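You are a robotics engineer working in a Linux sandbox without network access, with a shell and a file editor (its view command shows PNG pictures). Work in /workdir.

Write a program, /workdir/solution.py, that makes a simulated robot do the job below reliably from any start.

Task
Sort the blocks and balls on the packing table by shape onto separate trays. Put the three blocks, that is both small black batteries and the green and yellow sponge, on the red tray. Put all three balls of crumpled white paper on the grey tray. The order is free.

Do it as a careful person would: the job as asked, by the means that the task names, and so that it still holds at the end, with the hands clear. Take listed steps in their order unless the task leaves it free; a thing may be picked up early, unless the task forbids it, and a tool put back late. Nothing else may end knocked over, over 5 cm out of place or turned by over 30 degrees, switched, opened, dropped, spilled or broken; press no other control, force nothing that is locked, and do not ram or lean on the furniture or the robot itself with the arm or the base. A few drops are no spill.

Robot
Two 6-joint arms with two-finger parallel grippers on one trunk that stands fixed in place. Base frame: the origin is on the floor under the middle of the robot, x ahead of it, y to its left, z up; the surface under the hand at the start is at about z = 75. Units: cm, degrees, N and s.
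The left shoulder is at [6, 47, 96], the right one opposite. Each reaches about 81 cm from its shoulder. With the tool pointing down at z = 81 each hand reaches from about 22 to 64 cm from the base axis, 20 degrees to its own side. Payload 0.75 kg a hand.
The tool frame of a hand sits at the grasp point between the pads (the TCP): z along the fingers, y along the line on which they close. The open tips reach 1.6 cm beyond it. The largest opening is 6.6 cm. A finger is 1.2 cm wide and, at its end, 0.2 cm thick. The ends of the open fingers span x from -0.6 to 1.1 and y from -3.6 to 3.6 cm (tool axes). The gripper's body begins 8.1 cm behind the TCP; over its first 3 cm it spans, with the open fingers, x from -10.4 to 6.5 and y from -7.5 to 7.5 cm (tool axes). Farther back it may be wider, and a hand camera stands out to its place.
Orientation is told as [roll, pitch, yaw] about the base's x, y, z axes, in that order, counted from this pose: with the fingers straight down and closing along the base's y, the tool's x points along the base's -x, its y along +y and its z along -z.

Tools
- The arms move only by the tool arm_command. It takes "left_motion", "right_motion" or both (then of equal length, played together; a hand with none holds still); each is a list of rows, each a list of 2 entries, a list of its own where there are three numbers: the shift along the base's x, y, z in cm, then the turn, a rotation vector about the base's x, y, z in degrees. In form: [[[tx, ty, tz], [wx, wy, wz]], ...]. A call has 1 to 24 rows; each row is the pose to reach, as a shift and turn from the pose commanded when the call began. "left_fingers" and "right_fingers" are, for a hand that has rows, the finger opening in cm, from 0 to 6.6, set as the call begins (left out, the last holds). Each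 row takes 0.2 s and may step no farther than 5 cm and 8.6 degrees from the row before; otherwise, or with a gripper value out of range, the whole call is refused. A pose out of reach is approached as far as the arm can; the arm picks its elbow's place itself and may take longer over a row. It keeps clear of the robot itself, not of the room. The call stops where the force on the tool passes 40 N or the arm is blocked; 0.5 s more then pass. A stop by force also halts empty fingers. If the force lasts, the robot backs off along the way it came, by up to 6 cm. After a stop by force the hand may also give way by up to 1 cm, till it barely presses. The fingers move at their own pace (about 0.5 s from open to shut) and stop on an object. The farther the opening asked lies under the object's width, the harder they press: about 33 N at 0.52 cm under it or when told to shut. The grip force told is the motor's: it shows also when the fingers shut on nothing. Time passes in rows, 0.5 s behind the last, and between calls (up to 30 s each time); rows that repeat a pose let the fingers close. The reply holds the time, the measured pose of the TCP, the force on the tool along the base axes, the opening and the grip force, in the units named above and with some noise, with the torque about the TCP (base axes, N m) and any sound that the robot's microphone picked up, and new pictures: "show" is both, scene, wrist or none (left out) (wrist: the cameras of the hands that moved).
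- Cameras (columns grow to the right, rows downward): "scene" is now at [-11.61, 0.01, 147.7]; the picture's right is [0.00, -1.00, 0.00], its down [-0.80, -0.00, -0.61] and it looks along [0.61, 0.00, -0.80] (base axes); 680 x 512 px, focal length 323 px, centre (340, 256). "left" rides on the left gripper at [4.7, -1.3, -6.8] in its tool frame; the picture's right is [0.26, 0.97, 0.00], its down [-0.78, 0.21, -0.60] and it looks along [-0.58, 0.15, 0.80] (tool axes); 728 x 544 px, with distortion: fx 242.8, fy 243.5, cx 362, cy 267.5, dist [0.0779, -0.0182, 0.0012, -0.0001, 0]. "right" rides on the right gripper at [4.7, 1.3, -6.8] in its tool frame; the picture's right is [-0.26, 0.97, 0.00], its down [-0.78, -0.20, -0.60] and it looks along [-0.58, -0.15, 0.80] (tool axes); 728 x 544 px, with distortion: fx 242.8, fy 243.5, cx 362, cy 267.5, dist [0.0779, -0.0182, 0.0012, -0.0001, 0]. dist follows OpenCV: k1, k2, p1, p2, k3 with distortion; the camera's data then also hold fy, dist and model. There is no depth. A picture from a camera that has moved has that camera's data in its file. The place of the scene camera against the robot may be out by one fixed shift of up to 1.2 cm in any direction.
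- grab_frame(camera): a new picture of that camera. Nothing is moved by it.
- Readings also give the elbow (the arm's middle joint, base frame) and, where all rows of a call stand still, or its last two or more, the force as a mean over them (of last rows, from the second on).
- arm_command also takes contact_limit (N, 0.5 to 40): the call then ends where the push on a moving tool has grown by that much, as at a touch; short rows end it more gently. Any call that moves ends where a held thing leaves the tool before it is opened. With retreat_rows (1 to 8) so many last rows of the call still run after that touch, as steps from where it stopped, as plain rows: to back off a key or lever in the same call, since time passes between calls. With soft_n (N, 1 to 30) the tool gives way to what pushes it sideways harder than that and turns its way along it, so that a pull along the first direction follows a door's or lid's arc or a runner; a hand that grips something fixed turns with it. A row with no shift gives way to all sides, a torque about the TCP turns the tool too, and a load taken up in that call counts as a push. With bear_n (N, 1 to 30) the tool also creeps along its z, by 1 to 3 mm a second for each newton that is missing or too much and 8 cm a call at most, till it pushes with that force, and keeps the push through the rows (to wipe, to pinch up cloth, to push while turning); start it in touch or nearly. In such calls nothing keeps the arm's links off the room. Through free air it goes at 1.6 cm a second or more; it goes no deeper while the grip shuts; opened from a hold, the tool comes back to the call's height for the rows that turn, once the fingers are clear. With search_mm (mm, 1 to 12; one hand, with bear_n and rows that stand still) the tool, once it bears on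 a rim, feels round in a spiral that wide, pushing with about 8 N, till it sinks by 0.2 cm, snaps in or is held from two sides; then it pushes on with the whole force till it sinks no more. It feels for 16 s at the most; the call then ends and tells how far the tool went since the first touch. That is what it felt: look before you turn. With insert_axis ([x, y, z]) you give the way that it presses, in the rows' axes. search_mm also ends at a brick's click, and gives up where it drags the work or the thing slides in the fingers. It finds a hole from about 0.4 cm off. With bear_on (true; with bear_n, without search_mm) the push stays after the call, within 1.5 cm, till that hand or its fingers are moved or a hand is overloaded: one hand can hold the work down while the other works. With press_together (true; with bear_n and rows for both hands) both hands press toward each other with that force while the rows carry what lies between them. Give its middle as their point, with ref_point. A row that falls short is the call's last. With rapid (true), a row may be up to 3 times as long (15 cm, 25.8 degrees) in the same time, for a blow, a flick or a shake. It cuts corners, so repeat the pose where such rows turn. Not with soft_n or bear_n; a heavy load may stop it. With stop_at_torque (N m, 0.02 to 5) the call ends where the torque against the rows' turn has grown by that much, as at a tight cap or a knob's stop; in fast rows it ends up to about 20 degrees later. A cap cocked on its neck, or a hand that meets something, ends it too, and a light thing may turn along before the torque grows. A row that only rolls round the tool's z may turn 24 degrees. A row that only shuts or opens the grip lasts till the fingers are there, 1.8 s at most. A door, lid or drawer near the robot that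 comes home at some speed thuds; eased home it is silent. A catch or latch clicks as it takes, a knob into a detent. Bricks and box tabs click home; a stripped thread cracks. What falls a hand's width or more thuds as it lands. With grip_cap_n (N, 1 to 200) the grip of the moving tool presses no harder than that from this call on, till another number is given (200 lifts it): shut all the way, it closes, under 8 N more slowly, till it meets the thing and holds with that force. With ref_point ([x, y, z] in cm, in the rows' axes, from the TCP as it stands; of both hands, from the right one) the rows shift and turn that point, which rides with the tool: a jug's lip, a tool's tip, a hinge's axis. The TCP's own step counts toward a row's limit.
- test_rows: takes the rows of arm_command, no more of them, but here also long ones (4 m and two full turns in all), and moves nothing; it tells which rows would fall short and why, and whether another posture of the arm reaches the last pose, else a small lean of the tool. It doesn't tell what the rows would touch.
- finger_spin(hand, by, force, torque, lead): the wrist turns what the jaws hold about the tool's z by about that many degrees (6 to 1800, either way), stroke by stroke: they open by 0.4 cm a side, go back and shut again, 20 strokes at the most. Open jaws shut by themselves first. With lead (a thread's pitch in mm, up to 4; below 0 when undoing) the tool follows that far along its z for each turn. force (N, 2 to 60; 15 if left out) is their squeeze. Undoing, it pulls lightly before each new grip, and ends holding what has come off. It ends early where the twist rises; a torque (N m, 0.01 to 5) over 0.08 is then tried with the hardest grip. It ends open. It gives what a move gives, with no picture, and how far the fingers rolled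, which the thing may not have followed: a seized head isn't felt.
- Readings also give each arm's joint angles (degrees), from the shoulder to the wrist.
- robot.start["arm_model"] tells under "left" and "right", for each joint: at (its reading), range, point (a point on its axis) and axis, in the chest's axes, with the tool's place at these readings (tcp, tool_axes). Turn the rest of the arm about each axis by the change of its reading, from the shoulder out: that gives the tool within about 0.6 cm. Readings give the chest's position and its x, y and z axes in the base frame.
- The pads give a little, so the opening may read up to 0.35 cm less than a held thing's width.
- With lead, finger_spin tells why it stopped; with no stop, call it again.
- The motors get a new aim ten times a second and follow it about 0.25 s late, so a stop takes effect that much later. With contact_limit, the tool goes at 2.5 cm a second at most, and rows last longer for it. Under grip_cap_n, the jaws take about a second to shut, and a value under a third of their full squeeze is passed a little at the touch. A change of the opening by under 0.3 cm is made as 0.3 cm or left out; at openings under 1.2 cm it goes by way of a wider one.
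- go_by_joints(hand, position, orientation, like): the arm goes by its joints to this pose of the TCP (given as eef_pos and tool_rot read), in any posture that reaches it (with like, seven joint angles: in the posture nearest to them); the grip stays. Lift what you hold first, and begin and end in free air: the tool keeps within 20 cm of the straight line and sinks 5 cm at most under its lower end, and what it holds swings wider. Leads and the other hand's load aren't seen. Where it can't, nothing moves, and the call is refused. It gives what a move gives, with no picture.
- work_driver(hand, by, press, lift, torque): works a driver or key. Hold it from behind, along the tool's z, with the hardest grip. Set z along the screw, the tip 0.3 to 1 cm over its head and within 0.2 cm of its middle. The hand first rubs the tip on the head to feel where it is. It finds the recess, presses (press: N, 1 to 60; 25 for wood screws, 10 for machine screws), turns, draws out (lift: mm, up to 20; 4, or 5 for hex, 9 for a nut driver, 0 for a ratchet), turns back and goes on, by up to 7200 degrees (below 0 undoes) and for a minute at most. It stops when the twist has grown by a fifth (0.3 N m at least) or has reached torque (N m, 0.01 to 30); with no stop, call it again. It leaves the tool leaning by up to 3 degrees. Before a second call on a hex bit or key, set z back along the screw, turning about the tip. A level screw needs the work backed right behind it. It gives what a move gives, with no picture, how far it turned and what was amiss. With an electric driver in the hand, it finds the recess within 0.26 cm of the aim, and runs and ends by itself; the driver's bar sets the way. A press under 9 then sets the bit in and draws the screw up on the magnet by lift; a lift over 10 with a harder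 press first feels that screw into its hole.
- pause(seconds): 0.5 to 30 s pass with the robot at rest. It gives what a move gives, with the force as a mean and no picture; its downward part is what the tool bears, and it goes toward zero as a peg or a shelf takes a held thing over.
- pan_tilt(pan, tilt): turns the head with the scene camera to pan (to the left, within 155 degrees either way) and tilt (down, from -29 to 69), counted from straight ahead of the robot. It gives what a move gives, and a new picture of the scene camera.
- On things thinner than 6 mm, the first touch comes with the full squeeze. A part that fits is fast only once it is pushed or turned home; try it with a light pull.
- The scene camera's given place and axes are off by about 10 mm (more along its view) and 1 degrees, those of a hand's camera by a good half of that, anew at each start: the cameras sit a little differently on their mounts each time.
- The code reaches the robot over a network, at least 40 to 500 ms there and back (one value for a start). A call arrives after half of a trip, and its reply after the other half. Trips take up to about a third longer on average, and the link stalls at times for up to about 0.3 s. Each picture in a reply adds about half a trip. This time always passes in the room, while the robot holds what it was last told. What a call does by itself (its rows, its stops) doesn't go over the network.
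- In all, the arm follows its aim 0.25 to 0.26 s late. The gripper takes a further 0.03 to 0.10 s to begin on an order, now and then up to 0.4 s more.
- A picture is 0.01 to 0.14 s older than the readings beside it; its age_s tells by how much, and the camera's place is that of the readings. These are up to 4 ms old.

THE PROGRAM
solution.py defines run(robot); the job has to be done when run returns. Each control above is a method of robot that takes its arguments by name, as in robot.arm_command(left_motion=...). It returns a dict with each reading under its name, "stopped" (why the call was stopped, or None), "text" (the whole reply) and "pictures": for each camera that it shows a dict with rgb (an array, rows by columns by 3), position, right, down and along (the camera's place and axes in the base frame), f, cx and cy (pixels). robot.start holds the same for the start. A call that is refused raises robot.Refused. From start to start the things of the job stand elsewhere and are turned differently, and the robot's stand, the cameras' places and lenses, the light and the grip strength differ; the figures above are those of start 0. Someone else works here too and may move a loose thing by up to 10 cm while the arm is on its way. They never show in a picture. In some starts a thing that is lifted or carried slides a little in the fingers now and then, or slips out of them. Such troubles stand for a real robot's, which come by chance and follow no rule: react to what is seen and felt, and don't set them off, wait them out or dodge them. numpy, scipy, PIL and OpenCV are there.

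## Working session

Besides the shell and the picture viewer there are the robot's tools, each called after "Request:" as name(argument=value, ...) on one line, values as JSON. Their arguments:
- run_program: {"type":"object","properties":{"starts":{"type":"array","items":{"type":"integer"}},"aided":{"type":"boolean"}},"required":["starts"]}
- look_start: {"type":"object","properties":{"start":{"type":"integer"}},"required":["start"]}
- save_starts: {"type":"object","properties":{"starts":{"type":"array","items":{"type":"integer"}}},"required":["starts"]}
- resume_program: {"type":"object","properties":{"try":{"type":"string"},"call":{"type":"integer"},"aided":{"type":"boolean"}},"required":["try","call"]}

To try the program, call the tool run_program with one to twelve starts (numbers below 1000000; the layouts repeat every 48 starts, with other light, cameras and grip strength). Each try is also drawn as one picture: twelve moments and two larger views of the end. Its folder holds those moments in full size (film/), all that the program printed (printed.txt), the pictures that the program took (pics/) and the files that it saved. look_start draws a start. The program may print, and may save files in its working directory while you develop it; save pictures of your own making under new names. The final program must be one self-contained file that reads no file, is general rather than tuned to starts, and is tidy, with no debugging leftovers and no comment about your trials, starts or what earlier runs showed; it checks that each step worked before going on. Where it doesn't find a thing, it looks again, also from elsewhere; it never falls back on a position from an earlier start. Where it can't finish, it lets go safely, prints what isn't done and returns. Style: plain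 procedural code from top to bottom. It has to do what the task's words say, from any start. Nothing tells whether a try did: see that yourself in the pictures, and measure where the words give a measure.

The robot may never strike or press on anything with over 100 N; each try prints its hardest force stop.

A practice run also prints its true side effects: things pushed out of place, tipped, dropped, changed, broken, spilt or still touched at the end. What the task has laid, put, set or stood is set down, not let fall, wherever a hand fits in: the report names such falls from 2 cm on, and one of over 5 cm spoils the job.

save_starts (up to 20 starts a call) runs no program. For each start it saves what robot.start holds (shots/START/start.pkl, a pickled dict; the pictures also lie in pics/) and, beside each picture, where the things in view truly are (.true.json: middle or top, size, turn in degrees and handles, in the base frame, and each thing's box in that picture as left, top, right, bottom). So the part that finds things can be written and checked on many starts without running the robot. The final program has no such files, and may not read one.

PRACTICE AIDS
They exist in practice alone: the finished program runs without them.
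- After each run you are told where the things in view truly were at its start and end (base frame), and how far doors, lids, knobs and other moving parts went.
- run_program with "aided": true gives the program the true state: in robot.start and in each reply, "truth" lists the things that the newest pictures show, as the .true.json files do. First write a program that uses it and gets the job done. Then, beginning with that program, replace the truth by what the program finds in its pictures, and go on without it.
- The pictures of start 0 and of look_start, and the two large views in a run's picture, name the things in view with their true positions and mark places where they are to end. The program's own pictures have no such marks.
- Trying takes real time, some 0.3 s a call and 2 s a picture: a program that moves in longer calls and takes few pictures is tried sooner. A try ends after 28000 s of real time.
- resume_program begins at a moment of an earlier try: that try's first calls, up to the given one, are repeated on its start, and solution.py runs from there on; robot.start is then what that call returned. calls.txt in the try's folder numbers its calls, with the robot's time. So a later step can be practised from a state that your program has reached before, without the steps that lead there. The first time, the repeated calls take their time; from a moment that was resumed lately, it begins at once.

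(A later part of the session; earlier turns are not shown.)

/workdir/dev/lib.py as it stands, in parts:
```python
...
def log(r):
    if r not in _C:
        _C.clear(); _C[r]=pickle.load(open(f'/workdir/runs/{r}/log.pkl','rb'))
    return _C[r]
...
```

```bash
cd /workdir && cat parts/d_move.py
```

```text
# ---------------------------------------------------------------- moving
# "job" holds the robot, its last readings and what has been learnt about the cameras and things.

def pose_of(reply, hand):
    """A hand's place and its axes."""
    rotation = Rotation.from_euler("xyz", reply[hand + "_tool_rot"], degrees=True).as_matrix()
    return np.array(reply[hand + "_eef_pos"], float), rotation @ DOWN


def position(job, hand):
    return pose_of(job["reply"], hand)[0]


def turn_of(job, hand):
    _, across, fingers = pose_of(job["reply"], hand)[1].T
    yaw = np.degrees(np.arctan2(-across[0], across[1]))
    return make_turn(yaw, *np.degrees(np.arcsin([fingers[:2] @ heading(yaw)[0], across[2]])))


def holds(job, hand):
    return job["grips"][hand] and job["reply"][hand + "_width"] > 1.0


def command(job, hand, rows, fingers=None, **options):
    """Plays rows and returns why they were stopped, if they were."""
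    if fingers is not None:
        options[hand + "_fingers"] = float(fingers)
        job["grips"][hand] = fingers == 0
    job["reply"] = job["robot"].arm_command(**{hand + "_motion": rows}, **options)
    return job["reply"]["stopped"]


def move(job, hand, goal, turn, step=4.0, **options):
    """Goes straight to a pose, turning the way round that the wrist allows. The rows count from
    the commanded pose, so a move by the measured error also takes up the joints' lag."""
    start, ends = position(job, hand), np.array([turn_of(job, hand), turn])
    bearings = bearing(hand, [start, goal])
    ends[:, 0] = bearings + wrap(ends[:, 0] - bearings)
    count = int(np.ceil(max(np.linalg.norm(goal - start) / step, np.linalg.norm(ends[1] - ends[0]) / min(7.0, 5 * step), 1)))
    places = np.linspace(start, goal, count + 1)
    turns = Rotation.from_matrix(tool_axes(np.linspace(*ends, count + 1)))
    for first in range(0, count, 24):
        rows = [[(places[i] - places[first]).tolist(), (turns[i] * turns[first].inv()).as_rotvec(degrees=True).tolist()]
                for i in range(first + 1, min(first + 24, count) + 1)]
        stopped = command(job, hand, rows, **options)
        if stopped:
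            return stopped
    return None


def settle(job, hand, goal, turn, across, tries):
    """Nudges the hand until it reads close to the pose, above all across the fingers."""
    for _ in range(tries):
        error = goal - position(job, hand)
        if abs(error[:2] @ heading(turn[0])[1]) < across and np.linalg.norm(error) < 0.5:
            break
        stopped = move(job, hand, goal, turn, 1.0)
        if stopped:
            return stopped
    return None


def sink(job, hand, goal, turn, way=UP):
    """Lowers the hand along a way to the goal, a centimetre at a time, unless something bears it.
    Friction hides a touch in the force alone, so a hand that stalls tells it. Returns the height left."""
    moving, stalls, held = False, 0, holds(job, hand)
    for _ in range(18):
        left = position(job, hand)[2] - goal[2]
        if left < 0.3 or holds(job, hand) != held:
            break
        asked = min(left, 1.0)
        stopped = move(job, hand, goal + (left - asked) * way / way[2], turn, 0.5)
        stalled = left - (position(job, hand)[2] - goal[2]) < 0.45 * asked
        stalls = stalls + 1 if stalled else 0
        borne = job["reply"][hand + "_wrist_force"][2] > (11 if stalled and moving else 20)
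        if stopped or borne or stalls > (0 if moving and left < 1.0 else 3):
            break
        moving = moving or not stalled
    return position(job, hand)[2] - goal[2]


def set_fingers(job, hand, opening, rows=3, **options):
    command(job, hand, [[[0, 0, 0], [0, 0, 0]]] * rows, opening, **options)


def rise(job, hand, height, step=2.0):
    """Goes straight up to a height, if below it. The first centimetres of a command only undo the friction."""
    held = holds(job, hand)
    for _ in range(3):
        climb = height - position(job, hand)[2]
        count = int(np.ceil(climb / step))
        if climb < 1 or holds(job, hand) != held:
            break
        command(job, hand, [[[0, 0, climb * (i + 1) / count], [0, 0, 0]] for i in range(count)])


def park(job, hand):
    """Takes an empty hand up and aside, out of the scene camera's view of the work. A wrist that has
    flipped over on the way is turned back."""
    goal = np.array([33.0, 52.0 * HANDS[hand], 103.0])
    for _ in range(3):
        if np.linalg.norm(goal - position(job, hand)) < 5:
            break
        rise(job, hand, CARRY_HEIGHT + 2)
        here = position(job, hand)
        if here[0] > 42:
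            move(job, hand, np.array([38.0, here[1] + 8 * HANDS[hand], 95.0]), make_turn(bearing(hand, here), 5.0))
        move(job, hand, goal, make_turn(0.0, 0.0), fingers=OPEN)
    if abs(job["reply"][hand + "_joint angles"][4]) > 90:
        job["reply"] = job["robot"].go_by_joints(hand=hand, position=goal.tolist(), orientation=[0, 0, 0],
                                                 like=job["robot"].start[hand + "_joint angles"])


# ---------------------------------------------------------------- looking

def scene_view(job):
    cam = camera_of(job["robot"].grab_frame(camera="scene")["pictures"]["scene"])
    cam["at"][:2] += job["scene_shift"]
    return add_colours(cam, 0.7)


def log_brightness(picture):
    return np.log(cv2.GaussianBlur(picture["rgb"].astype(np.float32).mean(2), (0, 0), 1.0) + 8)


def hand_view(job, hand):
    """A picture by the camera of an empty hand, with the fingers masked. The first pictures are
    averaged, which leaves the fingers sharp and tells how the camera sits."""
    picture = job["robot"].grab_frame(camera=hand)["pictures"][hand]
    (tcp, axes), opening = pose_of(job["reply"], hand), job["reply"][hand + "_width"]
    frames = job["frames"][hand]
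    if len(frames) < 5 and opening > OPEN - 0.1:
        frames.append(log_brightness(picture))
        job["mount"][hand] = fit_mount(picture, tcp, axes, np.mean(frames, 0))
    cam = camera_of(picture, job["mount"][hand])
    return add_colours(cam, 1.5, ~finger_mask(cam, tcp, axes, opening))


def look_at(job, hand, xy, height):
    """Brings a hand as near over a place as it reaches with ease, and takes a picture."""
    yaw = bearing(hand, xy)
    poses = [(at_height(xy - short * heading(yaw)[0], height), make_turn(yaw, lean))
             for short in range(0, 50, 2) for lean in (0.0, 5.0, 10.0)]
    move(job, hand, *min(poses, key=lambda pose: max(strain(hand, *pose), 0.5)))
    return hand_view(job, hand)


def near_corner(tray, side):
    return tray["at"] + np.multiply(tray["size"], [-0.5, side / 2]) @ np.array(heading(tray["yaw"]))


def align_scene(job, tray):
    """The scene camera is centimetres off. Each hand looks at its near corner of the red tray from
    close by, which tells the shift between what that camera shows and where the hands go."""
    shifts = []
    for hand, side in HANDS.items():
        look_at(job, hand, near_corner(tray, side), 99.0)
        cam, seen = look_at(job, hand, near_corner(tray, side), 91.0), tray
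        for _ in range(2):
            seen = fit_tray(cam, seen, near_corner(seen, side), 10.0)
        shift = near_corner(seen, side) - near_corner(tray, side)
        if seen["covered"] > max(40, 4 * seen["clash"]) and np.linalg.norm(shift) < 7:
            shifts.append(shift)
        park(job, hand)
    if not shifts or np.linalg.norm(shifts[0] - shifts[-1]) > 3:
        return False
    job["scene_shift"] = job["scene_shift"] + np.mean(shifts, 0)
    return True


def same_place(thing, others, within=4.0):
    """The nearest of the others, if it lies at the thing's place."""
    near = [(np.linalg.norm(other["at"] - thing["at"]), i) for i, other in enumerate(others)]
    return others[min(near)[1]] if near and min(near)[0] < within else None


def sort_out(job, trays, fixed, things):
    """Tells the things that are still to do from those that are done, and passes on what is known
    of them. A thing that was set down in its tray counts even while it can't be made out there."""
    for thing in things:
        old = same_place(thing, job["known"]) or {"tried": [], "relayed": 0, "placed": False}
        thing.update({key: old[key] for key in ("tried", "relayed", "placed")})
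    for name in trays:
        unseen = [old for old in job["known"] if old["placed"] and old["tray"] == name and not same_place(old, things)]
        things = things + unseen[:max(PER_TRAY - sum(thing["tray"] == name for thing in things), 0)]
    job["known"] = things
    view = {"trays": trays, "fixed": list(fixed), "todo": [], "done": []}
    for thing in things:
        done = tray_under(thing["at"], trays) == thing["tray"]
        view["done" if done else "todo" if len(thing["tried"]) < TRIES else "fixed"].append(thing)
    return view


def survey(job):
    """What the scene camera shows of the trays and things, or None if it finds no trays however it is turned."""
    for pan, tilt in ((None, None), (0, 46), (18, 50), (-18, 50), (0, 60)):
        if pan is not None:
            job["reply"] = job["robot"].pan_tilt(pan=pan, tilt=tilt)
        cam = scene_view(job)
        trays = find_trays(cam)
        if trays:
            fixed = fixed_boxes(trays) + find_overhangs(cam, trays["red"]) + job["blocked"]
            return sort_out(job, trays, fixed, find_things(cam, grid(12, 90, -66, 66, 0.25), trays, job["known"]))
    return None


def search(job, view):
    """Looks over the table and the trays with the hands' cameras for things that the survey missed."""
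    things = list(job["known"])
    for hand, side in HANDS.items():
        places = [np.array([x, side * y]) for x, y in ((42, 42), (27, 36), (26, 18), (26, 0), (38, 0), (40, 20))]
        for xy in places + [tray["at"] - [6, 0] for tray in view["trays"].values()]:
            cam = look_at(job, hand, xy, 97.0)
            x, y, _ = position(job, hand)
            for thing in find_things(cam, grid(x - 20, x + 25, y - 24, y + 24, 0.15), view["trays"], things):
                lacking = sum(other["tray"] == thing["tray"] and len(other.get("tried", [])) < TRIES for other in things) < PER_TRAY
                if lacking and thing["shown"] > 0.8 and not same_place(thing, things, 5.5):
                    things.append(thing)
        park(job, hand)
    return sort_out(job, view["trays"], view["fixed"], things)


def sight(job, hand, thing, trays, within):
    """The thing as the hand's camera shows it now, or None if there is none at its place."""
    cam, (x, y) = hand_view(job, hand), thing["at"]
    seen = find_things(cam, grid(x - 18, x + 18, y - 18, y + 18, 0.1), trays, [thing])
    seen = same_place(thing, [other for other in seen if other["shown"] > 0.5], within)
    if thing["kind"] == "sponge":
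        guesses = [thing] + ([{**thing, **seen}] if seen and seen["kind"] == "sponge" else [])
        sponge = min((fit_sponge(cam, guess, guess["at"]) for guess in guesses), key=lambda fit: fit["clash"] - fit["covered"])
        if sponge["covered"] > max(20, 4 * sponge["clash"]):
            return sponge
    return seen and {**thing, **seen}


# ---------------------------------------------------------------- handling

def home_in(job, view, way):
    """Brings the open fingers right over the thing by the hand's camera, first from afar, then from close by.
    Returns the thing as seen and the turn to grip it with, or None if it is not as planned."""
    hand, offset, thing, turn = way["hand"], way["offset"], way["thing"], way["grip"]
    kind, seen, afar, opening = thing["kind"], thing, None, OPEN
    move(job, hand, backed_off(grip_point(thing["at"], turn, offset), turn, LOOK_BACK) + 3 * UP, turn, fingers=OPEN)
    for _ in range(6):
        tcp = grip_point(seen["at"], turn, offset)
        lowest = placed(finger_points(opening), tcp, turn)[:, 2].min()
        back = LOOK_BACK if afar is None else (thing["top"] + 1.3 - lowest) / -tool_axes(turn)[2, 2]
        goal = backed_off(tcp, turn, back)
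        if move(job, hand, goal, turn, 1.5, fingers=opening) or settle(job, hand, goal, turn, 0.4, 2):
            return None
        before, seen = seen, sight(job, hand, seen, view["trays"], 5.0 + len(thing["tried"]))
        if seen is None or seen["kind"] != kind:
            thing.update(seen or {})
            return None
        twist = 0.0 if kind == "ball" else wrap(seen["yaw"] - turn[0], 180)
        jump = np.linalg.norm(seen["at"] - before["at"])
        if afar is not None and jump < 1.8 and abs(twist) < 12:
            # The hand's true tilt differs from its reading, so the place drifts as the hand comes nearer.
            across = heading(turn[0])[1]
            drift = np.clip((seen["at"] - afar) @ across, -0.6, 0.6) * 2.5 / (LOOK_BACK - back)
            return {**seen, "at": seen["at"] + drift * across}, turn + [twist, 0, 0]
        shift = seen["at"] - thing["at"]
        boxes = obstacles(view, thing, shift if np.linalg.norm(shift) < 2 else 0.0)
        costs, turns = grip_options(hand, offset, {**seen, "tried": thing["tried"] + [(hand, turn, -1.0)]}, boxes)
        (cost,), (best,) = match_leans(kind, costs, way["put"][1][1:2])
        if cost > TOO_COSTLY:
            return None
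        if np.abs(wrap(turns[best] - turn)).max() > 20 or (afar is not None and jump > 3):
            afar = None
            rise(job, hand, CARRY_HEIGHT)
        elif afar is None:
            afar = seen["at"]
        turn = turns[best]
        room = clearance(placed(finger_points(OPEN), grip_point(seen["at"], turn, offset), turn), boxes)
        opening = OPEN if room > 1.3 else narrow_opening(kind)
    return None


def come_down(job, hand, thing, turn):
    """Lowers the open fingers round a thing. Returns the thing if they got down."""
    tcp, slant = grip_point(thing["at"], turn, 0), -tool_axes(turn)[:, 2]
    settle(job, hand, tcp + slant * (position(job, hand)[2] - 0.3 - tcp[2]) / slant[2], turn, 0.25, 4)
    return thing if sink(job, hand, tcp, turn, slant) < 0.9 else None


def slide_in(job, hand, sponge, turn, offset):
    """The sponge barely fits between the fingers and flips if one comes down on its edge, so they go down at its
    end and slide along its sides, a step for each picture. If they drift off its line or bump its end, they back
    off and allow for that in the next run. Returns the sponge as last seen if they got round it."""
    def grip_place(offset):
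        return grip_point(sponge["at"], turn, offset) + (0.4 + np.clip(sponge["top"] - KINDS["sponge"]["top"], -0.6, 0.6)) * UP

    way = np.sign(offset)
    entry = grip_place(way * RUN_UP)
    if move(job, hand, at_height(entry[:2], position(job, hand)[2] + 2.5), turn, 1.5) or sink(job, hand, entry, turn) > 0.9:
        return None
    first, lead, going, sides = sponge, 0.0, False, []
    aim = HANDS[hand] * (0.06 if way > 0 else -0.15)  # The camera looks from one side.
    for _ in range(45):
        before, sponge = sponge, fit_sponge(hand_view(job, hand), sponge, position(job, hand)[:2])
        turned = wrap(sponge["yaw"] - before["yaw"], 180)
        turn = turn + [wrap(sponge["yaw"] - turn[0], 180), 0, 0]
        inward, left = (way * at_height(axis, 0.0) for axis in heading(turn[0]))
        ahead, aside = np.array([inward, left]) @ (grip_place(0) + aim * left - position(job, hand))
        bumped = going and ahead < 5.8 and (sponge["at"] - before["at"]) @ inward[:2] > 0.35
        drifted = going and not bumped and 4.6 < ahead < 5.7 and abs(aside) > 0.22
        if sponge["clash"] > 0.3 * sponge["covered"] or abs(turned) > 20:
            break
        if ahead < (SHALLOW_GRIP if bumped else abs(offset) + 0.3):
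            return sponge
        if np.linalg.norm(sponge["at"] - first["at"]) > 3.5:
            break
        going = not bumped and not drifted
        if bumped:
            sides.append(np.sign(4 * aside - turned))
            stride = 0.08 if -sides[-1] in sides else 0.17
            aim = np.clip(aim + sides[-1] * max(stride - sides[-1] * aside, 0), -0.35, 0.35)
        if not going:
            lead = np.clip(lead + 0.6 * aside, -0.4, 0.4)
        goal = grip_place(way * (max(ahead - 0.75, abs(offset) - 0.2) if going else RUN_UP - 0.5))
        goal += (aim + lead * (ahead > 5 or not going)) * left
        if move(job, hand, goal, turn, 0.6) or not going and settle(job, hand, goal, turn, 0.3, 2):
            break
    move(job, hand, position(job, hand) - 3 * inward, turn_of(job, hand), 0.6)
    return None


def take(job, view, way):
    """Gets the fingers round the thing, grips and lifts it. Returns the pose it was gripped in, or None."""
    hand, found = way["hand"], home_in(job, view, way)
    if not found:
        return None
    way["grip"] = found[1]
    seen = slide_in(job, hand, *found, way["offset"]) if way["offset"] else come_down(job, hand, *found)
    if not seen:
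        return None
    set_fingers(job, hand, 0.0, 6, grip_cap_n=seen["force"])
    gripped = position(job, hand), turn_of(job, hand)
    if way["offset"]:
        way["offset"] = (seen["at"] - gripped[0][:2]) @ heading(gripped[1][0])[0]
    if holds(job, hand):
        rise(job, hand, CARRY_HEIGHT, 1.5)
    return gripped if holds(job, hand) else None


def carry(job, hand, xy, turn, via_x):
    """Carries the held thing over a place, by way of the free table. Returns whether it got there."""
    stage = np.array([min(via_x, xy[0]), xy[1], CARRY_HEIGHT])
    for goal, step in ((stage, 3.0), (at_height(xy, CARRY_HEIGHT - 0.7), 2.0)):
        if holds(job, hand):
            move(job, hand, goal, turn, step)
    for _ in range(3):
        if not holds(job, hand) or np.linalg.norm(position(job, hand)[:2] - xy) < 1.0:
            break
        move(job, hand, goal, turn, 1.0)
    return holds(job, hand) and np.linalg.norm(position(job, hand)[:2] - xy) < 1.5


def let_go(job, hand, opening=OPEN):
    set_fingers(job, hand, min(OPEN, max(opening, job["reply"][hand + "_width"] + 1.2)))
    rise(job, hand, CARRY_HEIGHT, 1.0)


def leave_sponge(job, hand):
    """The open fingers are hardly wider than the sponge, so it would jam between them as they rise. They open
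    a centimetre up, which lets it slide down to their tips, and once more a little higher in case it clings."""
    rest = position(job, hand)[2]
    for height, openings in ((1.15, [OPEN]), (2.6, [OPEN - 0.8, OPEN])):
        for _ in range(10):
            climb = rest + height - position(job, hand)[2]
            if climb < 0.2:
                break
            command(job, hand, [[[0, 0, min(climb, 0.8)], [0, 0, 0]]])
        for opening in openings:
            set_fingers(job, hand, opening)


def set_down(job, view, way, gripped):
    """Sets the held thing down at its place. If something is in the way there, the thing goes back
    to where it was taken. Returns whether it got to its place."""
    hand, thing, (xy, turn) = way["hand"], way["thing"], way["put"]
    xy, (was_at, was_turn) = short_of(xy, turn[0], way["offset"]), gripped
    rest = max(was_at[2] - TRAY_FLOOR * bool(tray_under(was_at[:2], view["trays"])), GRIP_HEIGHT) + way["floor"] + 0.1
    front = min(tray["at"][0] - tray["size"][0] / 2 for tray in view["trays"].values()) - 4
    there = carry(job, hand, xy, turn, front if way["floor"] else np.inf) and sink(job, hand, at_height(xy, rest), turn) < 1.8
    there = there and holds(job, hand)
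    if holds(job, hand) and not there:
        job["blocked"].append(make_box(xy, 0.0, (0.5, 0.5), TABLE + 1))
        rise(job, hand, CARRY_HEIGHT, 1.5)
        carry(job, hand, was_at[:2], was_turn, np.inf)
        if holds(job, hand):
            sink(job, hand, was_at, was_turn)
    if thing["kind"] == "sponge" and holds(job, hand):
        leave_sponge(job, hand)
    let_go(job, hand, narrow_opening(thing["kind"]))
    return there


def transfer(job, view, way):
    """Takes one thing to its place, and notes how that went."""
    hand, thing = way["hand"], way["thing"]
    gripped = take(job, view, way)
    if gripped and set_down(job, view, way, gripped):
        thing.update(at=way["put"][0], yaw=way["put"][1][0], tried=[], sure=4.0,
                     placed=not way["via"] and thing["kind"] != "sponge", relayed=thing["relayed"] + bool(way["via"]))
    else:
        thing["tried"] = thing["tried"] + [(hand, way["grip"], 3.0)]
        if job["grips"][hand]:
            let_go(job, hand, narrow_opening(thing["kind"]))
    park(job, hand)


def lacking(view):
    """Words for what each tray still lacks."""
    counts = {name: PER_TRAY - sum(thing["tray"] == name for thing in view["done"]) for name in TRAYS}
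    return [f"the {name} tray lacks {count} of its {PER_TRAY} things" for name, count in counts.items() if count > 0]


def sort_things(job):
    """Does the job. Returns words for what is left undone."""
    for hand in HANDS:
        park(job, hand)
    job["reply"] = job["robot"].pan_tilt(pan=0, tilt=54)
    for _ in range(3):
        view = survey(job)
        if view is None or align_scene(job, view["trays"]["red"]):
            break
    job["known"] = []
    for rounds_left in range(ROUNDS, -1, -1):
        view = survey(job)
        if view is None:
            return ["the trays were not found"]
        if lacking(view) and not view["todo"]:
            view = search(job, view)
        way = rounds_left and view["todo"] and plan(view)
        if not way:
            return lacking(view)
        transfer(job, view, way)


def run(robot):
    job = {"robot": robot, "reply": robot.start, "grips": dict.fromkeys(HANDS, False),
           "scene_shift": np.zeros(2), "mount": dict.fromkeys(HANDS, np.zeros(6)), "known": [], "blocked": [],
           "frames": {hand: [log_brightness(robot.start["pictures"][hand])] for hand in HANDS}}
    try:
        undone = sort_things(job)
    except robot.Refused as refusal:
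        undone = [f"the robot refused a move ({refusal})"]
        for hand in HANDS:
            if holds(job, hand):
                sink(job, hand, at_height(position(job, hand)[:2], GRIP_HEIGHT), turn_of(job, hand))
                let_go(job, hand)
            park(job, hand)
    print("Not done: " + "; ".join(undone) if undone else "Done: the blocks are on the red tray, the balls on the grey tray.")
```

```bash
cd /workdir && cat dev/wrap.py; cat dev/ed.py; ls dev; python3 dev/ev.py 029_start15; cat runs/029_start15/printed.txt | tail -20; ls runs/029_start15
```

```text
# ---- development logging
import pickle as _pickle, traceback as _tb
_run=run; _LOG=[]; _TXT=[]
def _say(*a): _TXT.append(' '.join(str(x) for x in a))
def _r(v,n=1): return np.round(np.array(v,float),n).tolist()
class _Robot:
    def __init__(s,r): s._r=r; s.start=r.start; s.Refused=r.Refused; s.n=0; s.last=r.start; s._keep('start',{},r.start)
    def _keep(s,name,k,rep):
        d={a:b for a,b in rep.items() if a not in('pictures',)}
        d['pictures']={c:{**{a:b for a,b in p.items() if a!='rgb'},'png':cv2.imencode('.png',p['rgb'])[1]} for c,p in rep.get('pictures',{}).items()}
        _LOG.append((name,k,d))
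    def __getattr__(s,name):
        def f(**k):
            rep=getattr(s._r,name)(**k); s.n+=1; s._keep(name,k,rep)
            if name=='arm_command':
                h='left' if 'left_motion' in k else 'right'; m=k[h+'_motion']
                _say(f'  #{len(_LOG)-1}',h[0],len(m),_r(m[-1][0]),{a:b for a,b in k.items() if 'motion' not in a} or '','->',_r(rep[h+'_eef_pos'],2),_r(turn_of({'reply':rep},h),0),'F',_r(rep[h+'_wrist_force'],0),'w',rep[h+'_width'],rep[h+'_grasp_force'],rep['stopped'] or '',[l for l in rep['text'].split('\n') if 'sound' in l.lower() or 'heard' in l.lower()] or '')
            else: _say(f'  #{len(_LOG)-1}',name,k)
            return rep
        return f
def _th(t): return t and f"{t['kind']}{_r(t['at'],2)}y{wrap(t['yaw'],180):.0f} s{t['sure']:.1f} v{t['shown']:.2f} c{t['covered']:.0f}/{t['clash']:.0f}"
def _hook(name,fmt):
    g=globals()[name]
    def f(*a,**k):
        o=g(*a,**k); _say(name.upper(),fmt(o,a)); return o
    globals()[name]=f
_hook('plan',lambda w,a:w and f"{_th(w['thing'])} {w['hand']} via={w['via']} o{w['offset']} cost {w['cost']:.1f} grip {_r(w['grip'],0)} put {_r(w['put'][0])} {_r(w['put'][1],0)}")
_hook('sight',lambda t,a:_th(t))
_sv=lambda o,a:o and ({n:_r([*t['at'],t['yaw']]) for n,t in o['trays'].items()},len(o['fixed']),'todo',[_th(t) for t in o['todo']],'done',[_th(t) for t in o['done']])
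_hook('survey',_sv); _hook('search',_sv)
_hook('fit_mount',lambda o,a:_r(o,2))
_hook('align_scene',lambda o,a:(o,_r(a[0]['scene_shift'],2)))
_hook('home_in',lambda o,a:o and (_r(o[0]['at'],2),_r(o[1],0)))
def _true(job,hand):
    t=[t for t in _LOG[-1][2].get('truth',[]) if t['name']=='sponge']
    return t and (t[0]['centre'],round(measure(np.array(t[0]['corners'])[:,:2])[1]),t[0]['top_z'])
_hook('sink',lambda o,a:round(o,2)); _hook('carry',lambda o,a:o)
_hook('take',lambda o,a:o and (_r(o[0],2),_r(o[1],0))); _hook('set_down',lambda o,a:o)
def run(robot):
    try: _run(_Robot(robot))
    except Exception: _say(_tb.format_exc()); print(_tb.format_exc()[-600:])
    _pickle.dump(_LOG,open('log.pkl','wb')); open('trace.txt','w').write('\n'.join(_TXT)+'\n')
H,A,B,C,D=('/workdir/parts/'+x+'.py' for x in('0_head','a_camera','b_see','c_plan','d_move'))
def sub(f,a,b,n=1):
    s=open(f).read(); assert s.count(a)>=1,(f,a); open(f,'w').write(s.replace(a,b) if n==0 else s.replace(a,b,n))
def redef(f,name,text):
    import re
    s=open(f).read(); m=re.search(r'^def '+name+r'\(.*?(?=\n\n\n|\Z)',s,re.S|re.M); open(f,'w').write(s[:m.start()]+text.strip('\n')+s[m.end():])
all4.sh
base.py
build.sh
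c1.py
c2.py
c3.py
c4.py
c5.py
cam.py
e1.py
e2.py
e3.py
e4.py
e5.py
e6.py
e7.py
e8.py
e9.py
ed.py
ev.py
g.png
grid.py
h.png
lib.py
m0.png
m1.png
map.py
mont.py
mv.py
nom.pkl
p1.py
p2.py
p3.py
pe.py
pics.py
pp.sh
rows.pkl
slide_line.txt
sol.py
sv.py
t1.py
t2.py
t3.py
t4.py
t5.py
tab.py
tr.sh
v1.py
v2.py
v3.py
v4.py
v5.py
v6.py
v7.py
v8.py
wrap.py
x1.py
x2.py
x3.py
x4.py
== 029_start15
49 ball[34.86,0.4]y1 left o0 1.2 grip [331,4,0] put [56.8,10] [-31,20,0] s0.09 w4.03>3.71 s-0.08 ball>57.6,8.8,77.7
161 sponge[38.43,-30]y-71 right o2.4 6.7 grip [109,28,0] put [66.6,-10.8] [26,34,0] s-0.05 TAKE! sponge>37.6,-29.7,76.6
167 battery[25.48,-13.48]y-61 right o0 1.4 grip [119,14,0] put [57.4,-14.8] [11,16,0] SIGHT! HOME_IN! TAKE!
198 ball[41.42,36.99]y37 left o0 0.8 grip [367,2,0] put [56.3,17.1] [-32,8,0] s0.19 w4.0>3.76 s-0.04 ball>56.4,16.3,77.7
230 long ball[35.36,23.21]y-73 left o0 5.1 grip [-73,26,0] put [66.1,16.1] [-32,32,0] s-0.02 w3.71>3.67 s0.1 wrapper>66.3,15.4,77.4
249 battery[29.41,11.87]y88 right o0 4.6 grip [88,24,0] put [57.4,-7.5] [26,26,0] s0.15 w3.94>0.0 STOP#243stopped in row 6 (right hand): the held thing left the tool; TAKE! battery>30.0,11.0,76.5
311 sponge[36.68,-28.15]y-69 right o2.4 6.9 grip [-69,28,0] put [66.6,-10.8] [26,34,0] s-0.03 w4.44>4.11 s0.17 sponge>65.9,-11.2,77.0
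317 battery[25.49,-13.5]y-61 right o0 3.8 grip [-61,10,-10] put [56.8,-15.6] [11,12,0] SIGHT! HOME_IN! TAKE!
351 battery[28.88,12.12]y88 right o0 7.7 grip [88,18,-10] put [54.9,-8.7] [11,20,0] s0.13 w4.17>4.15 s0.13 battery>54.7,-8.7,76.9 red>67.6,-12.8,75.3 sponge>65.7,-10.4,77.0
357 battery[25.49,-13.52]y-61 right o0 3.5 grip [119,10,10] put [56.5,-15] [8,14,0] SIGHT! HOME_IN! TAKE!
363 battery[25.53,-13.5]y-62 right o0 5.8 grip [-62,-2,0] put [56.6,-15.6] [9,12,0] HOME_IN! TAKE!
369 battery[25.49,-13.51]y-61 right o0 1.9 grip [119,14,0] put [56.5,-15] [9,14,0] SIGHT! HOME_IN! TAKE!
375 battery[25.46,-13.45]y-61 right o0 2.9 grip [-61,12,-10] put [56.5,-15] [8,14,0] SIGHT! HOME_IN! TAKE!
381 battery[25.5,-13.49]y-61 right o0 3.3 grip [119,8,10] put [56.4,-15] [9,12,0] SIGHT! HOME_IN! TAKE!
391 battery[25.47,-13.47]y-61 right o0 5.5 grip [-61,-2,0] put [56.4,-15] [9,12,0] SIGHT! HOME_IN! TAKE!
410 battery[25.53,-13.47]y-61 right o0 5.8 grip [119,16,0] put [56.5,-15] [9,14,0] SIGHT! HOME_IN! TAKE!
416 battery[25.48,-13.44]y-61 right o0 6.1 grip [119,12,20] put [56.5,-15] [9,14,0] SIGHT! HOME_IN! TAKE!
Not done: the red tray lacks 1 of its 3 things
calls.txt
film
film.png
log.pkl
pics
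printed.txt
solution.py
trace.txt
```

```bash
cd /workdir && sed -n '/#16[0-9] /,/#168 /p' runs/029_start15/trace.txt | cut -c1-260 | head -40; echo ....; sed -n '/#35[0-9] /,/#382 /p' runs/029_start15/trace.txt | cut -c1-220 | head -80; cat dev/v8.py
```

```text
  #160 r 3 [-5.2, -3.8, 7.7] {'right_fingers': 6.6} -> [33.4, -52.09, 103.04] [0.0, 0.0, -0.0] F [1.0, 2.0, -9.0] w 6.6 0.1  
  #161 grab_frame {'camera': 'scene'}
SURVEY ({'red': [67.5, -11.8, 10.7], 'grey': [80.3, -38.3, -4.2]}, 10, 'todo', ['sponge[36.67, -28.18]y-69 s4.0 v0.99 c71/4', 'battery[25.48, -13.48]y-61 s4.0 v0.97 c30/3', 'battery[29.38, 11.86]y88 s4.0 v1.00 c27/5', 'long ball[35.37, 23.21]y-73 s4.0 v1.00 c3
PLAN battery[25.48, -13.48]y-61 s4.0 v0.97 c30/3 right via=None o0 cost 1.4 grip [119.0, 14.0, 0.0] put [57.4, -14.8] [11.0, 16.0, 0.0]
  #162 r 18 [-6.6, 36.1, -11.9] {'right_fingers': 6.6} -> [26.66, -16.53, 92.08] [118.0, 15.0, 1.0] F [-9.0, -10.0, -2.0] w 6.6 0.0  
  #163 r 3 [0.2, 0.6, -3.9] {'right_fingers': 6.6} -> [27.15, -15.58, 88.79] [119.0, 15.0, -0.0] F [3.0, 1.0, 7.0] w 6.6 0.1  
  #164 r 1 [-0.3, -0.4, -0.6]  -> [26.8, -15.92, 88.05] [119.0, 14.0, 0.0] F [2.0, 2.0, 6.0] w 6.6 0.2  
  #165 grab_frame {'camera': 'right'}
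SIGHT None
HOME_IN None
TAKE None
  #166 r 18 [6.2, -36.1, 15.0] {'right_fingers': 6.6} -> [32.71, -51.66, 102.31] [1.0, -1.0, -0.0] F [-12.0, 2.0, -7.0] w 6.6 0.0  
  #167 grab_frame {'camera': 'scene'}
SURVEY ({'red': [67.5, -11.8, 10.6], 'grey': [63.1, 13.4, -1.9]}, 10, 'todo', ['sponge[36.69, -28.17]y-68 s4.0 v1.00 c71/5', 'battery[25.48, -13.48]y-61 s4.0 v0.97 c29/3', 'battery[29.42, 11.97]y88 s4.0 v1.00 c28/4', 'long ball[35.34, 23.24]y-73 s4.0 v1.00 c37
PLAN ball[41.42, 36.99]y37 s4.0 v0.99 c21/6 left via=None o0 cost 0.8 grip [367.0, 2.0, 0.0] put [56.3, 17.1] [-32.0, 8.0, 0.0]
  #168 l 6 [8.6, -14.9, -12.8] {'left_fingers': 6.6} -> [40.49, 37.42, 91.42] [7.0, 2.0, 0.0] F [-13.0, 5.0, -1.0] w 6.6 0.1  
  #169 l 3 [0.5, -0.5, -2.9] {'left_fingers': 6.6} -> [41.71, 36.69, 88.82] [7.0, 3.0, -0.0] F [3.0, 0.0, 7.0] w 6.6 0.1  
  #170 l 1 [-0.7, 0.2, -0.3]  -> [40.97, 36.89, 88.17] [7.0, 2.0, 0.0] F [7.0, -2.0, 4.0] w 6.6 0.0  
  #171 grab_frame {'camera': 'left'}
SIGHT ball[41.4, 35.35]y35 s4.0 v0.99 c15/5
  #172 l 4 [0.2, -1.6, -5.7] {'left_fingers': 6.6} -> [41.16, 35.26, 82.77] [5.0, 2.0, -0.0] F [4.0, -2.0, 6.0] w 6.6 0.0  
  #173 grab_frame {'camera': 'left'}
SIGHT ball[41.42, 35.43]y35 s4.0 v0.98 c16/5
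HOME_IN ([41.42, 35.47], [365.0, 2.0, 0.0])
  #174 l 3 [0.1, 0.2, -1.0]  -> [41.2, 35.35, 81.7] [5.0, 2.0, 0.0] F [1.0, -1.0, 6.0] w 6.6 0.0  
  #175 l 3 [0.1, 0.1, -1.0]  -> [41.39, 35.36, 80.71] [5.0, 2.0, -0.0] F [2.0, -1.0, 6.0] w 6.6 0.1  
  #176 l 3 [-0.1, 0.1, -1.0]  -> [41.35, 35.47, 79.82] [5.0, 2.0, 0.0] F [4.0, -2.0, 6.0] w 6.6 0.0  
  #177 l 3 [0.0, -0.0, -1.0]  -> [41.26, 35.48, 78.77] [6.0, 2.0, 0.0] F [3.0, -1.0, 7.0] w 6.6 0.1  
  #178 l 3 [0.1, -0.0, -1.0]  -> [41.34, 35.51, 77.69] [5.0, 2.0, 0.0] F [2.0, -2.0, 7.0] w 6.6 0.1  
SINK 0.19
  #179 l 6 [0.0, 0.0, 0.0] {'grip_cap_n': 10, 'left_fingers': 0.0} -> [41.33, 35.6, 77.55] [5.0, 2.0, 0.0] F [5.0, -2.0, 6.0] w 4.0 7.2  
  #180 l 6 [0.0, 0.0, 8.5]  -> [40.66, 35.8, 84.59] [5.0, 0.0, 1.0] F [-2.0, -1.0, -10.0] w 3.76 8.2  
  #181 l 1 [0.0, 0.0, 1.4]  -> [40.75, 35.8, 85.95] [5.0, 0.0, 1.0] F [-2.0, -1.0, -10.0] w 3.71 8.8  
TAKE ([41.33, 35.6, 77.55], [5.0, 2.0, 0.0])
  #182 l 7 [5.8, -18.7, 0.0]  -> [46.85, 17.4, 86.93] [-31.0, 10.0, -1.0] F [-15.0, 11.0, -1.0] w 3.67 8.7  
  #183 l 5 [9.4, -0.3, -1.6]  -> [56.19, 16.76, 85.21] [-32.0, 8.0, -0.0] F [-26.0, 15.0, -0.0] w 3.67 8.3  
CARRY True
  #184 l 3 [0.1, 0.3, -1.0]  -> [56.61, 16.86, 84.7] [-32.0, 8.0, -0.0] F [6.0, -4.0, 6.0] w 3.67 8.9  
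  #185 l 3 [-0.3, 0.2, -1.0]  -> [56.28, 17.1, 83.46] [-32.0, 8.0, -0.0] F [7.0, -5.0, 5.0] w 3.67 8.3  
  #186 l 3 [0.0, 0.0, -1.0]  -> [56.32, 17.19, 82.7] [-32.0, 8.0, 0.0] F [5.0, -3.0, 5.0] w 3.67 8.5  
....
  #350 r 10 [-5.6, -35.5, 5.9] {'right_fingers': 6.6} -> [32.67, -51.99, 103.47] [0.0, -0.0, 1.0] F [1.0, -0.0, -10.0] w 6.6 0.0  
  #351 grab_frame {'camera': 'scene'}
SURVEY ({'red': [67.2, -10.9, 8.5], 'grey': [80.3, -38.3, -5.3]}, 10, 'todo', ['battery[25.49, -13.52]y-61 s4.0 v0.97 c30/3', 'ball[56.76, 17.78]y16 s4.0 v0.98 c22/8', 'ball[57.96, 9.97]y4 s4.0 v0.96 c21/8', 'long ball[6
PLAN battery[25.49, -13.52]y-61 s4.0 v0.97 c30/3 right via=None o0 cost 3.5 grip [119.0, 10.0, 10.0] put [56.5, -15.0] [8.0, 14.0, 0.0]
  #352 r 18 [-4.4, 37.7, -12.0] {'right_fingers': 6.6} -> [28.21, -15.01, 92.18] [119.0, 11.0, 10.0] F [-11.0, -12.0, -2.0] w 6.6 0.0  
  #353 r 3 [0.1, 0.7, -3.7] {'right_fingers': 6.6} -> [28.58, -13.9, 89.09] [120.0, 11.0, 10.0] F [3.0, 2.0, 6.0] w 6.6 0.2  
  #354 r 1 [-0.3, -0.4, -0.6]  -> [28.28, -14.25, 88.36] [120.0, 10.0, 10.0] F [3.0, 2.0, 6.0] w 6.6 0.0  
  #355 grab_frame {'camera': 'right'}
SIGHT None
HOME_IN None
TAKE None
  #356 r 18 [4.7, -37.8, 14.6] {'right_fingers': 6.6} -> [32.5, -51.62, 102.64] [0.0, -1.0, 0.0] F [-10.0, 3.0, -7.0] w 6.6 0.1  
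  #357 grab_frame {'camera': 'scene'}
SURVEY ({'red': [67.2, -10.9, 8.6], 'grey': [80.1, -38.2, -5.2]}, 10, 'todo', ['battery[25.53, -13.5]y-62 s4.0 v0.98 c30/3', 'ball[56.76, 17.78]y16 s4.0 v0.98 c22/8', 'ball[57.96, 9.97]y4 s4.0 v0.96 c21/8', 'long ball[67
PLAN battery[25.53, -13.5]y-62 s4.0 v0.98 c30/3 right via=None o0 cost 5.8 grip [-62.0, -2.0, 0.0] put [56.6, -15.6] [9.0, 12.0, 0.0]
  #358 r 10 [-6.8, 37.8, -11.1] {'right_fingers': 6.6} -> [25.61, -14.82, 91.3] [-63.0, -1.0, -1.0] F [-8.0, -11.0, -0.0] w 6.6 0.1  
  #359 r 2 [0.1, 1.0, -2.8] {'right_fingers': 6.6} -> [26.13, -13.28, 88.99] [-63.0, -2.0, 1.0] F [3.0, 2.0, 6.0] w 6.6 0.0  
  #360 r 1 [-0.4, -0.6, -0.5]  -> [25.6, -13.71, 88.1] [-62.0, -2.0, -0.0] F [2.0, 6.0, 4.0] w 6.6 0.0  
  #361 grab_frame {'camera': 'right'}
SIGHT long ball[21.15, -13.95]y88 s0.1 v0.98 c31/43
HOME_IN None
TAKE None
  #362 r 11 [7.4, -38.3, 14.9] {'right_fingers': 6.6} -> [32.82, -51.79, 103.16] [-0.0, -1.0, 1.0] F [-11.0, 2.0, -8.0] w 6.6 0.1  
  #363 grab_frame {'camera': 'scene'}
SURVEY ({'red': [67.2, -10.9, 8.8], 'grey': [63.1, 13.3, -1.6]}, 10, 'todo', ['battery[25.49, -13.51]y-61 s3.4 v0.97 c30/3'], 'done', ['sponge[64.98, -8.83]y21 s4.0 v0.98 c56/7', 'battery[54.85, -7.05]y7 s4.0 v0.99 c19/1
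PLAN battery[25.49, -13.51]y-61 s3.4 v0.97 c30/3 right via=None o0 cost 1.9 grip [119.0, 14.0, 0.0] put [56.5, -15.0] [9.0, 14.0, 0.0]
  #364 r 18 [-6.0, 35.8, -12.0] {'right_fingers': 6.6} -> [27.08, -16.72, 91.03] [119.0, 14.0, 1.0] F [-9.0, -11.0, -2.0] w 6.6 0.1  
  #365 r 2 [-0.2, 0.8, -2.9] {'right_fingers': 6.6} -> [27.09, -15.6, 88.57] [120.0, 14.0, -1.0] F [3.0, 2.0, 7.0] w 6.6 0.0  
  #366 r 1 [-0.2, -0.4, -0.4]  -> [26.88, -15.87, 88.1] [120.0, 14.0, 0.0] F [2.0, 2.0, 5.0] w 6.6 0.0  
  #367 grab_frame {'camera': 'right'}
SIGHT None
HOME_IN None
TAKE None
  #368 r 18 [6.1, -36.1, 14.9] {'right_fingers': 6.6} -> [32.55, -51.76, 102.62] [1.0, -1.0, 0.0] F [-11.0, 2.0, -8.0] w 6.6 0.1  
  #369 grab_frame {'camera': 'scene'}
SURVEY ({'red': [67.2, -10.9, 8.4], 'grey': [80.2, -38.2, -4.7]}, 10, 'todo', ['battery[25.46, -13.45]y-61 s4.0 v0.97 c30/3', 'ball[56.76, 17.77]y14 s4.0 v0.98 c22/8', 'ball[57.97, 9.96]y4 s4.0 v0.96 c22/8', 'long ball[6
PLAN battery[25.46, -13.45]y-61 s4.0 v0.97 c30/3 right via=None o0 cost 2.9 grip [-61.0, 12.0, -10.0] put [56.5, -15.0] [8.0, 14.0, 0.0]
  #370 r 11 [-6.6, 41.5, -11.2] {'right_fingers': 6.6} -> [26.37, -10.97, 91.21] [-61.0, 13.0, -11.0] F [-8.0, -18.0, -2.0] w 6.6 0.1  
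  #371 r 2 [-0.4, 0.7, -2.8] {'right_fingers': 6.6} -> [26.06, -9.83, 88.85] [-61.0, 12.0, -10.0] F [3.0, 3.0, 6.0] w 6.6 0.0  
  #372 r 1 [-0.1, -0.5, -0.5]  -> [25.8, -10.22, 87.98] [-60.0, 12.0, -10.0] F [3.0, 7.0, 4.0] w 6.6 0.0  
  #373 grab_frame {'camera': 'right'}
SIGHT None
HOME_IN None
TAKE None
  #374 r 12 [7.2, -41.8, 15.0] {'right_fingers': 6.6} -> [32.63, -51.91, 102.9] [-0.0, -1.0, 0.0] F [-11.0, 2.0, -6.0] w 6.6 0.2  
  #375 grab_frame {'camera': 'scene'}
SURVEY ({'red': [67.1, -11.0, 8.5], 'grey': [63.0, 13.3, -2.1]}, 10, 'todo', ['battery[25.5, -13.49]y-61 s4.0 v0.97 c30/3'], 'done', ['sponge[65.0, -8.76]y20 s4.0 v0.97 c54/7', 'battery[55.01, -7.11]y12 s4.0 v0.99 c19/11
PLAN battery[25.5, -13.49]y-61 s4.0 v0.97 c30/3 right via=None o0 cost 3.3 grip [119.0, 8.0, 10.0] put [56.4, -15.0] [9.0, 12.0, 0.0]
  #376 r 18 [-4.5, 38.0, -11.4] {'right_fingers': 6.6} -> [28.42, -14.51, 91.62] [119.0, 8.0, 11.0] F [-10.0, -12.0, -2.0] w 6.6 0.1  
  #377 r 3 [-0.3, 0.6, -3.1] {'right_fingers': 6.6} -> [28.36, -13.53, 89.01] [119.0, 8.0, 10.0] F [2.0, 2.0, 6.0] w 6.6 0.1  
  #378 r 1 [-0.3, -0.4, -0.5]  -> [28.02, -13.99, 88.22] [119.0, 8.0, 10.0] F [5.0, 4.0, 5.0] w 6.6 0.2  
  #379 grab_frame {'camera': 'right'}
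SIGHT None
HOME_IN None
TAKE None
  #380 r 18 [5.0, -38.0, 14.8] {'right_fingers': 6.6} -> [32.68, -51.57, 102.79] [1.0, -0.0, -0.0] F [-10.0, 2.0, -8.0] w 6.6 0.0  
  #381 grab_frame {'camera': 'scene'}
SURVEY ({'red': [67.1, -10.9, 8.7], 'grey': [63.1, 13.3, -1.8]}, 10, 'todo', ['battery[25.47, -13.47]y-61 s4.0 v0.97 c29/3'], 'done', ['sponge[64.98, -8.84]y22 s4.0 v0.97 c55/7', 'battery[54.87, -7.01]y8 s4.0 v0.99 c19/1
PLAN battery[25.47, -13.47]y-61 s4.0 v0.97 c29/3 right via=None o0 cost 5.5 grip [-61.0, -2.0, 0.0] put [56.4, -15.0] [9.0, 12.0, 0.0]
  #382 r 11 [-7.0, 37.7, -11.3] {'right_fingers': 6.6} -> [25.7, -14.87, 91.5] [-61.0, -1.0, -1.0] F [-7.0, -12.0, -2.0] w 6.6 0.0  
"""picture and top view with the blobs that find_things makes; run:idx ..."""
exec(open('/workdir/dev/lib.py').read())
import ast
_i=identify; B=[]
def identify(cam,cells,level,blob,*a):
    o=_i(cam,cells,level,blob,*a); B.append((blob,o)); return o
ims=[]
for a in sys.argv[1:]:
    r,i,x,y=a.split(':'); i=int(i); x=float(x); y=float(y); cam=view(r,i); B.clear()
    cells=grid(x-18,x+18,y-18,y+18,.1); T=true_trays(r,i); find_things(cam,cells,T)
    im=np.ascontiguousarray(g8(top_view(cam,cam['rgb'],cells,78.),.5))
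    for blob,o in B:
        cv2.drawContours(im,cv2.findContours(blob.astype(np.uint8),0,1)[0],-1,(0,0,255),1)
        if o: cv2.drawContours(im,cv2.findContours((cover(cam,cells,78.,body_of(o)[0])>.5).astype(np.uint8),0,1)[0],-1,(0,255,0),1)
    im=np.ascontiguousarray(im[::-1,::-1][40:-40,40:-40]); cv2.putText(im,f'{r[4:]}:{i}',(5,15),0,.5,(255,255,255)); ims.append(im)
sheet('/tmp/a.png',ims,4)
```

```bash
cd /workdir && cat dev/lib.py; python3 dev/v8.py 029_start15:165:26:-14 029_start15:355:26:-14 029_start15:361:26:-14 029_start15:373:26:-14; python3 - <<'E'
exec(open('/workdir/dev/lib.py').read())
import pickle
L=pickle.load(open('/workdir/runs/029_start15/log.pkl','rb'))
def im(i,c): return cv2.imdecode(L[i][2]['pictures'][c]['png'],1)
a=im(161,'scene'); b=im(165,'right'); b=cv2.resize(b,(685,512))
cv2.imwrite('/tmp/b.png',np.hstack([a,b])[:,:,::-1])
E
```

```text
import sys,pickle,glob,json,time
for f in ('0_head','d_move','a_camera','b_see','c_plan'): exec(open(f'/workdir/parts/{f}.py').read())
np.set_printoptions(suppress=True,linewidth=200,precision=2)
_C={}
def log(r):
    if r not in _C:
        _C.clear(); _C[r]=pickle.load(open(f'/workdir/runs/{r}/log.pkl','rb'))
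    return _C[r]
def pic(r,i,c=None):
    P=log(r)[i][2]['pictures']; c=c or list(P)[0]; p=dict(P[c]); p['rgb']=cv2.imdecode(p['png'],1); return c,p
def reading(r,i):
    return next(log(r)[k][2] for k in range(i,-1,-1) if 'left_eef_pos' in log(r)[k][2])
_M={}
def mounts(r):
    if r not in _M:
        _M[r]={}
        for h in HANDS:
            ii=[i for i,(n,k,d) in enumerate(log(r)) if h in d['pictures'] and reading(r,i)[h+'_width']>6.5][:4]
            if not ii: continue
            _M[r][h]=fit_mount(pic(r,ii[-1],h)[1],*pose_of(reading(r,ii[-1]),h),np.mean([log_brightness(pic(r,i,h)[1]) for i in ii],0))
    return _M[r]
class Fake:
    def __init__(s,c,p): s.c,s.p=c,p
    def grab_frame(s,camera): return {'pictures':{s.c:s.p}}
def view0(r,i):
    c,p=pic(r,i)
    if c=='scene': return add_colours(camera_of(p),0.7)
    job={'robot':Fake(c,p),'reply':reading(r,i),'mount':mounts(r),'frames':{c:[0]*9}}
    return hand_view(job,c)
KN={'printer battery':'battery','sponge':'sponge','paper ball':'ball','crumpled wrapper':'long ball'}
def truth(r,i): return [t for t in log(r)[i][2].get('truth',[]) if t['name'] in KN]
def g8(im,g=0.7): return (255*(np.clip(im,0,255)/255.)**g).astype(np.uint8)[...,::-1]
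def sheet(out,ims,cols):
    ims=list(ims)
    while len(ims)%cols: ims.append(0*ims[0])
    cv2.imwrite(out,np.vstack([np.hstack(ims[i:i+cols]) for i in range(0,len(ims),cols)]))
def view(r,i,held=None):
    c,p=pic(r,i)
    if c=='scene': return add_colours(camera_of(p),0.7)
    cam=camera_of(p,mounts(r)[c]); rd=reading(r,i)
    return add_colours(cam,1.5,~finger_mask(cam,*pose_of(rd,c),rd[c+'_width']))
def true_trays(r,i):
    o={}
    for k in list(range(i,-1,-1))+list(range(i,len(log(r)))):
        for t in log(r)[k][2].get('truth',[]):
            if t['name'] in('red tray','grey tray') and 'top' in t and t['name'][:-5] not in o:
                n=t['name'][:-5]; o[n]=dict(name=n,at=np.array(t['top'][:2]),yaw=wrap(t['yaw']+90,180),**TRAYS[n])
        if len(o)==2: break
    return {n:o[n] for n in TRAYS}
def tyaw(t):
    k=KN[t['name']]
    return measure(np.array(t['corners'])[:,:2])[1] if k=='sponge' else t['yaw']+90*(k=='battery')
```

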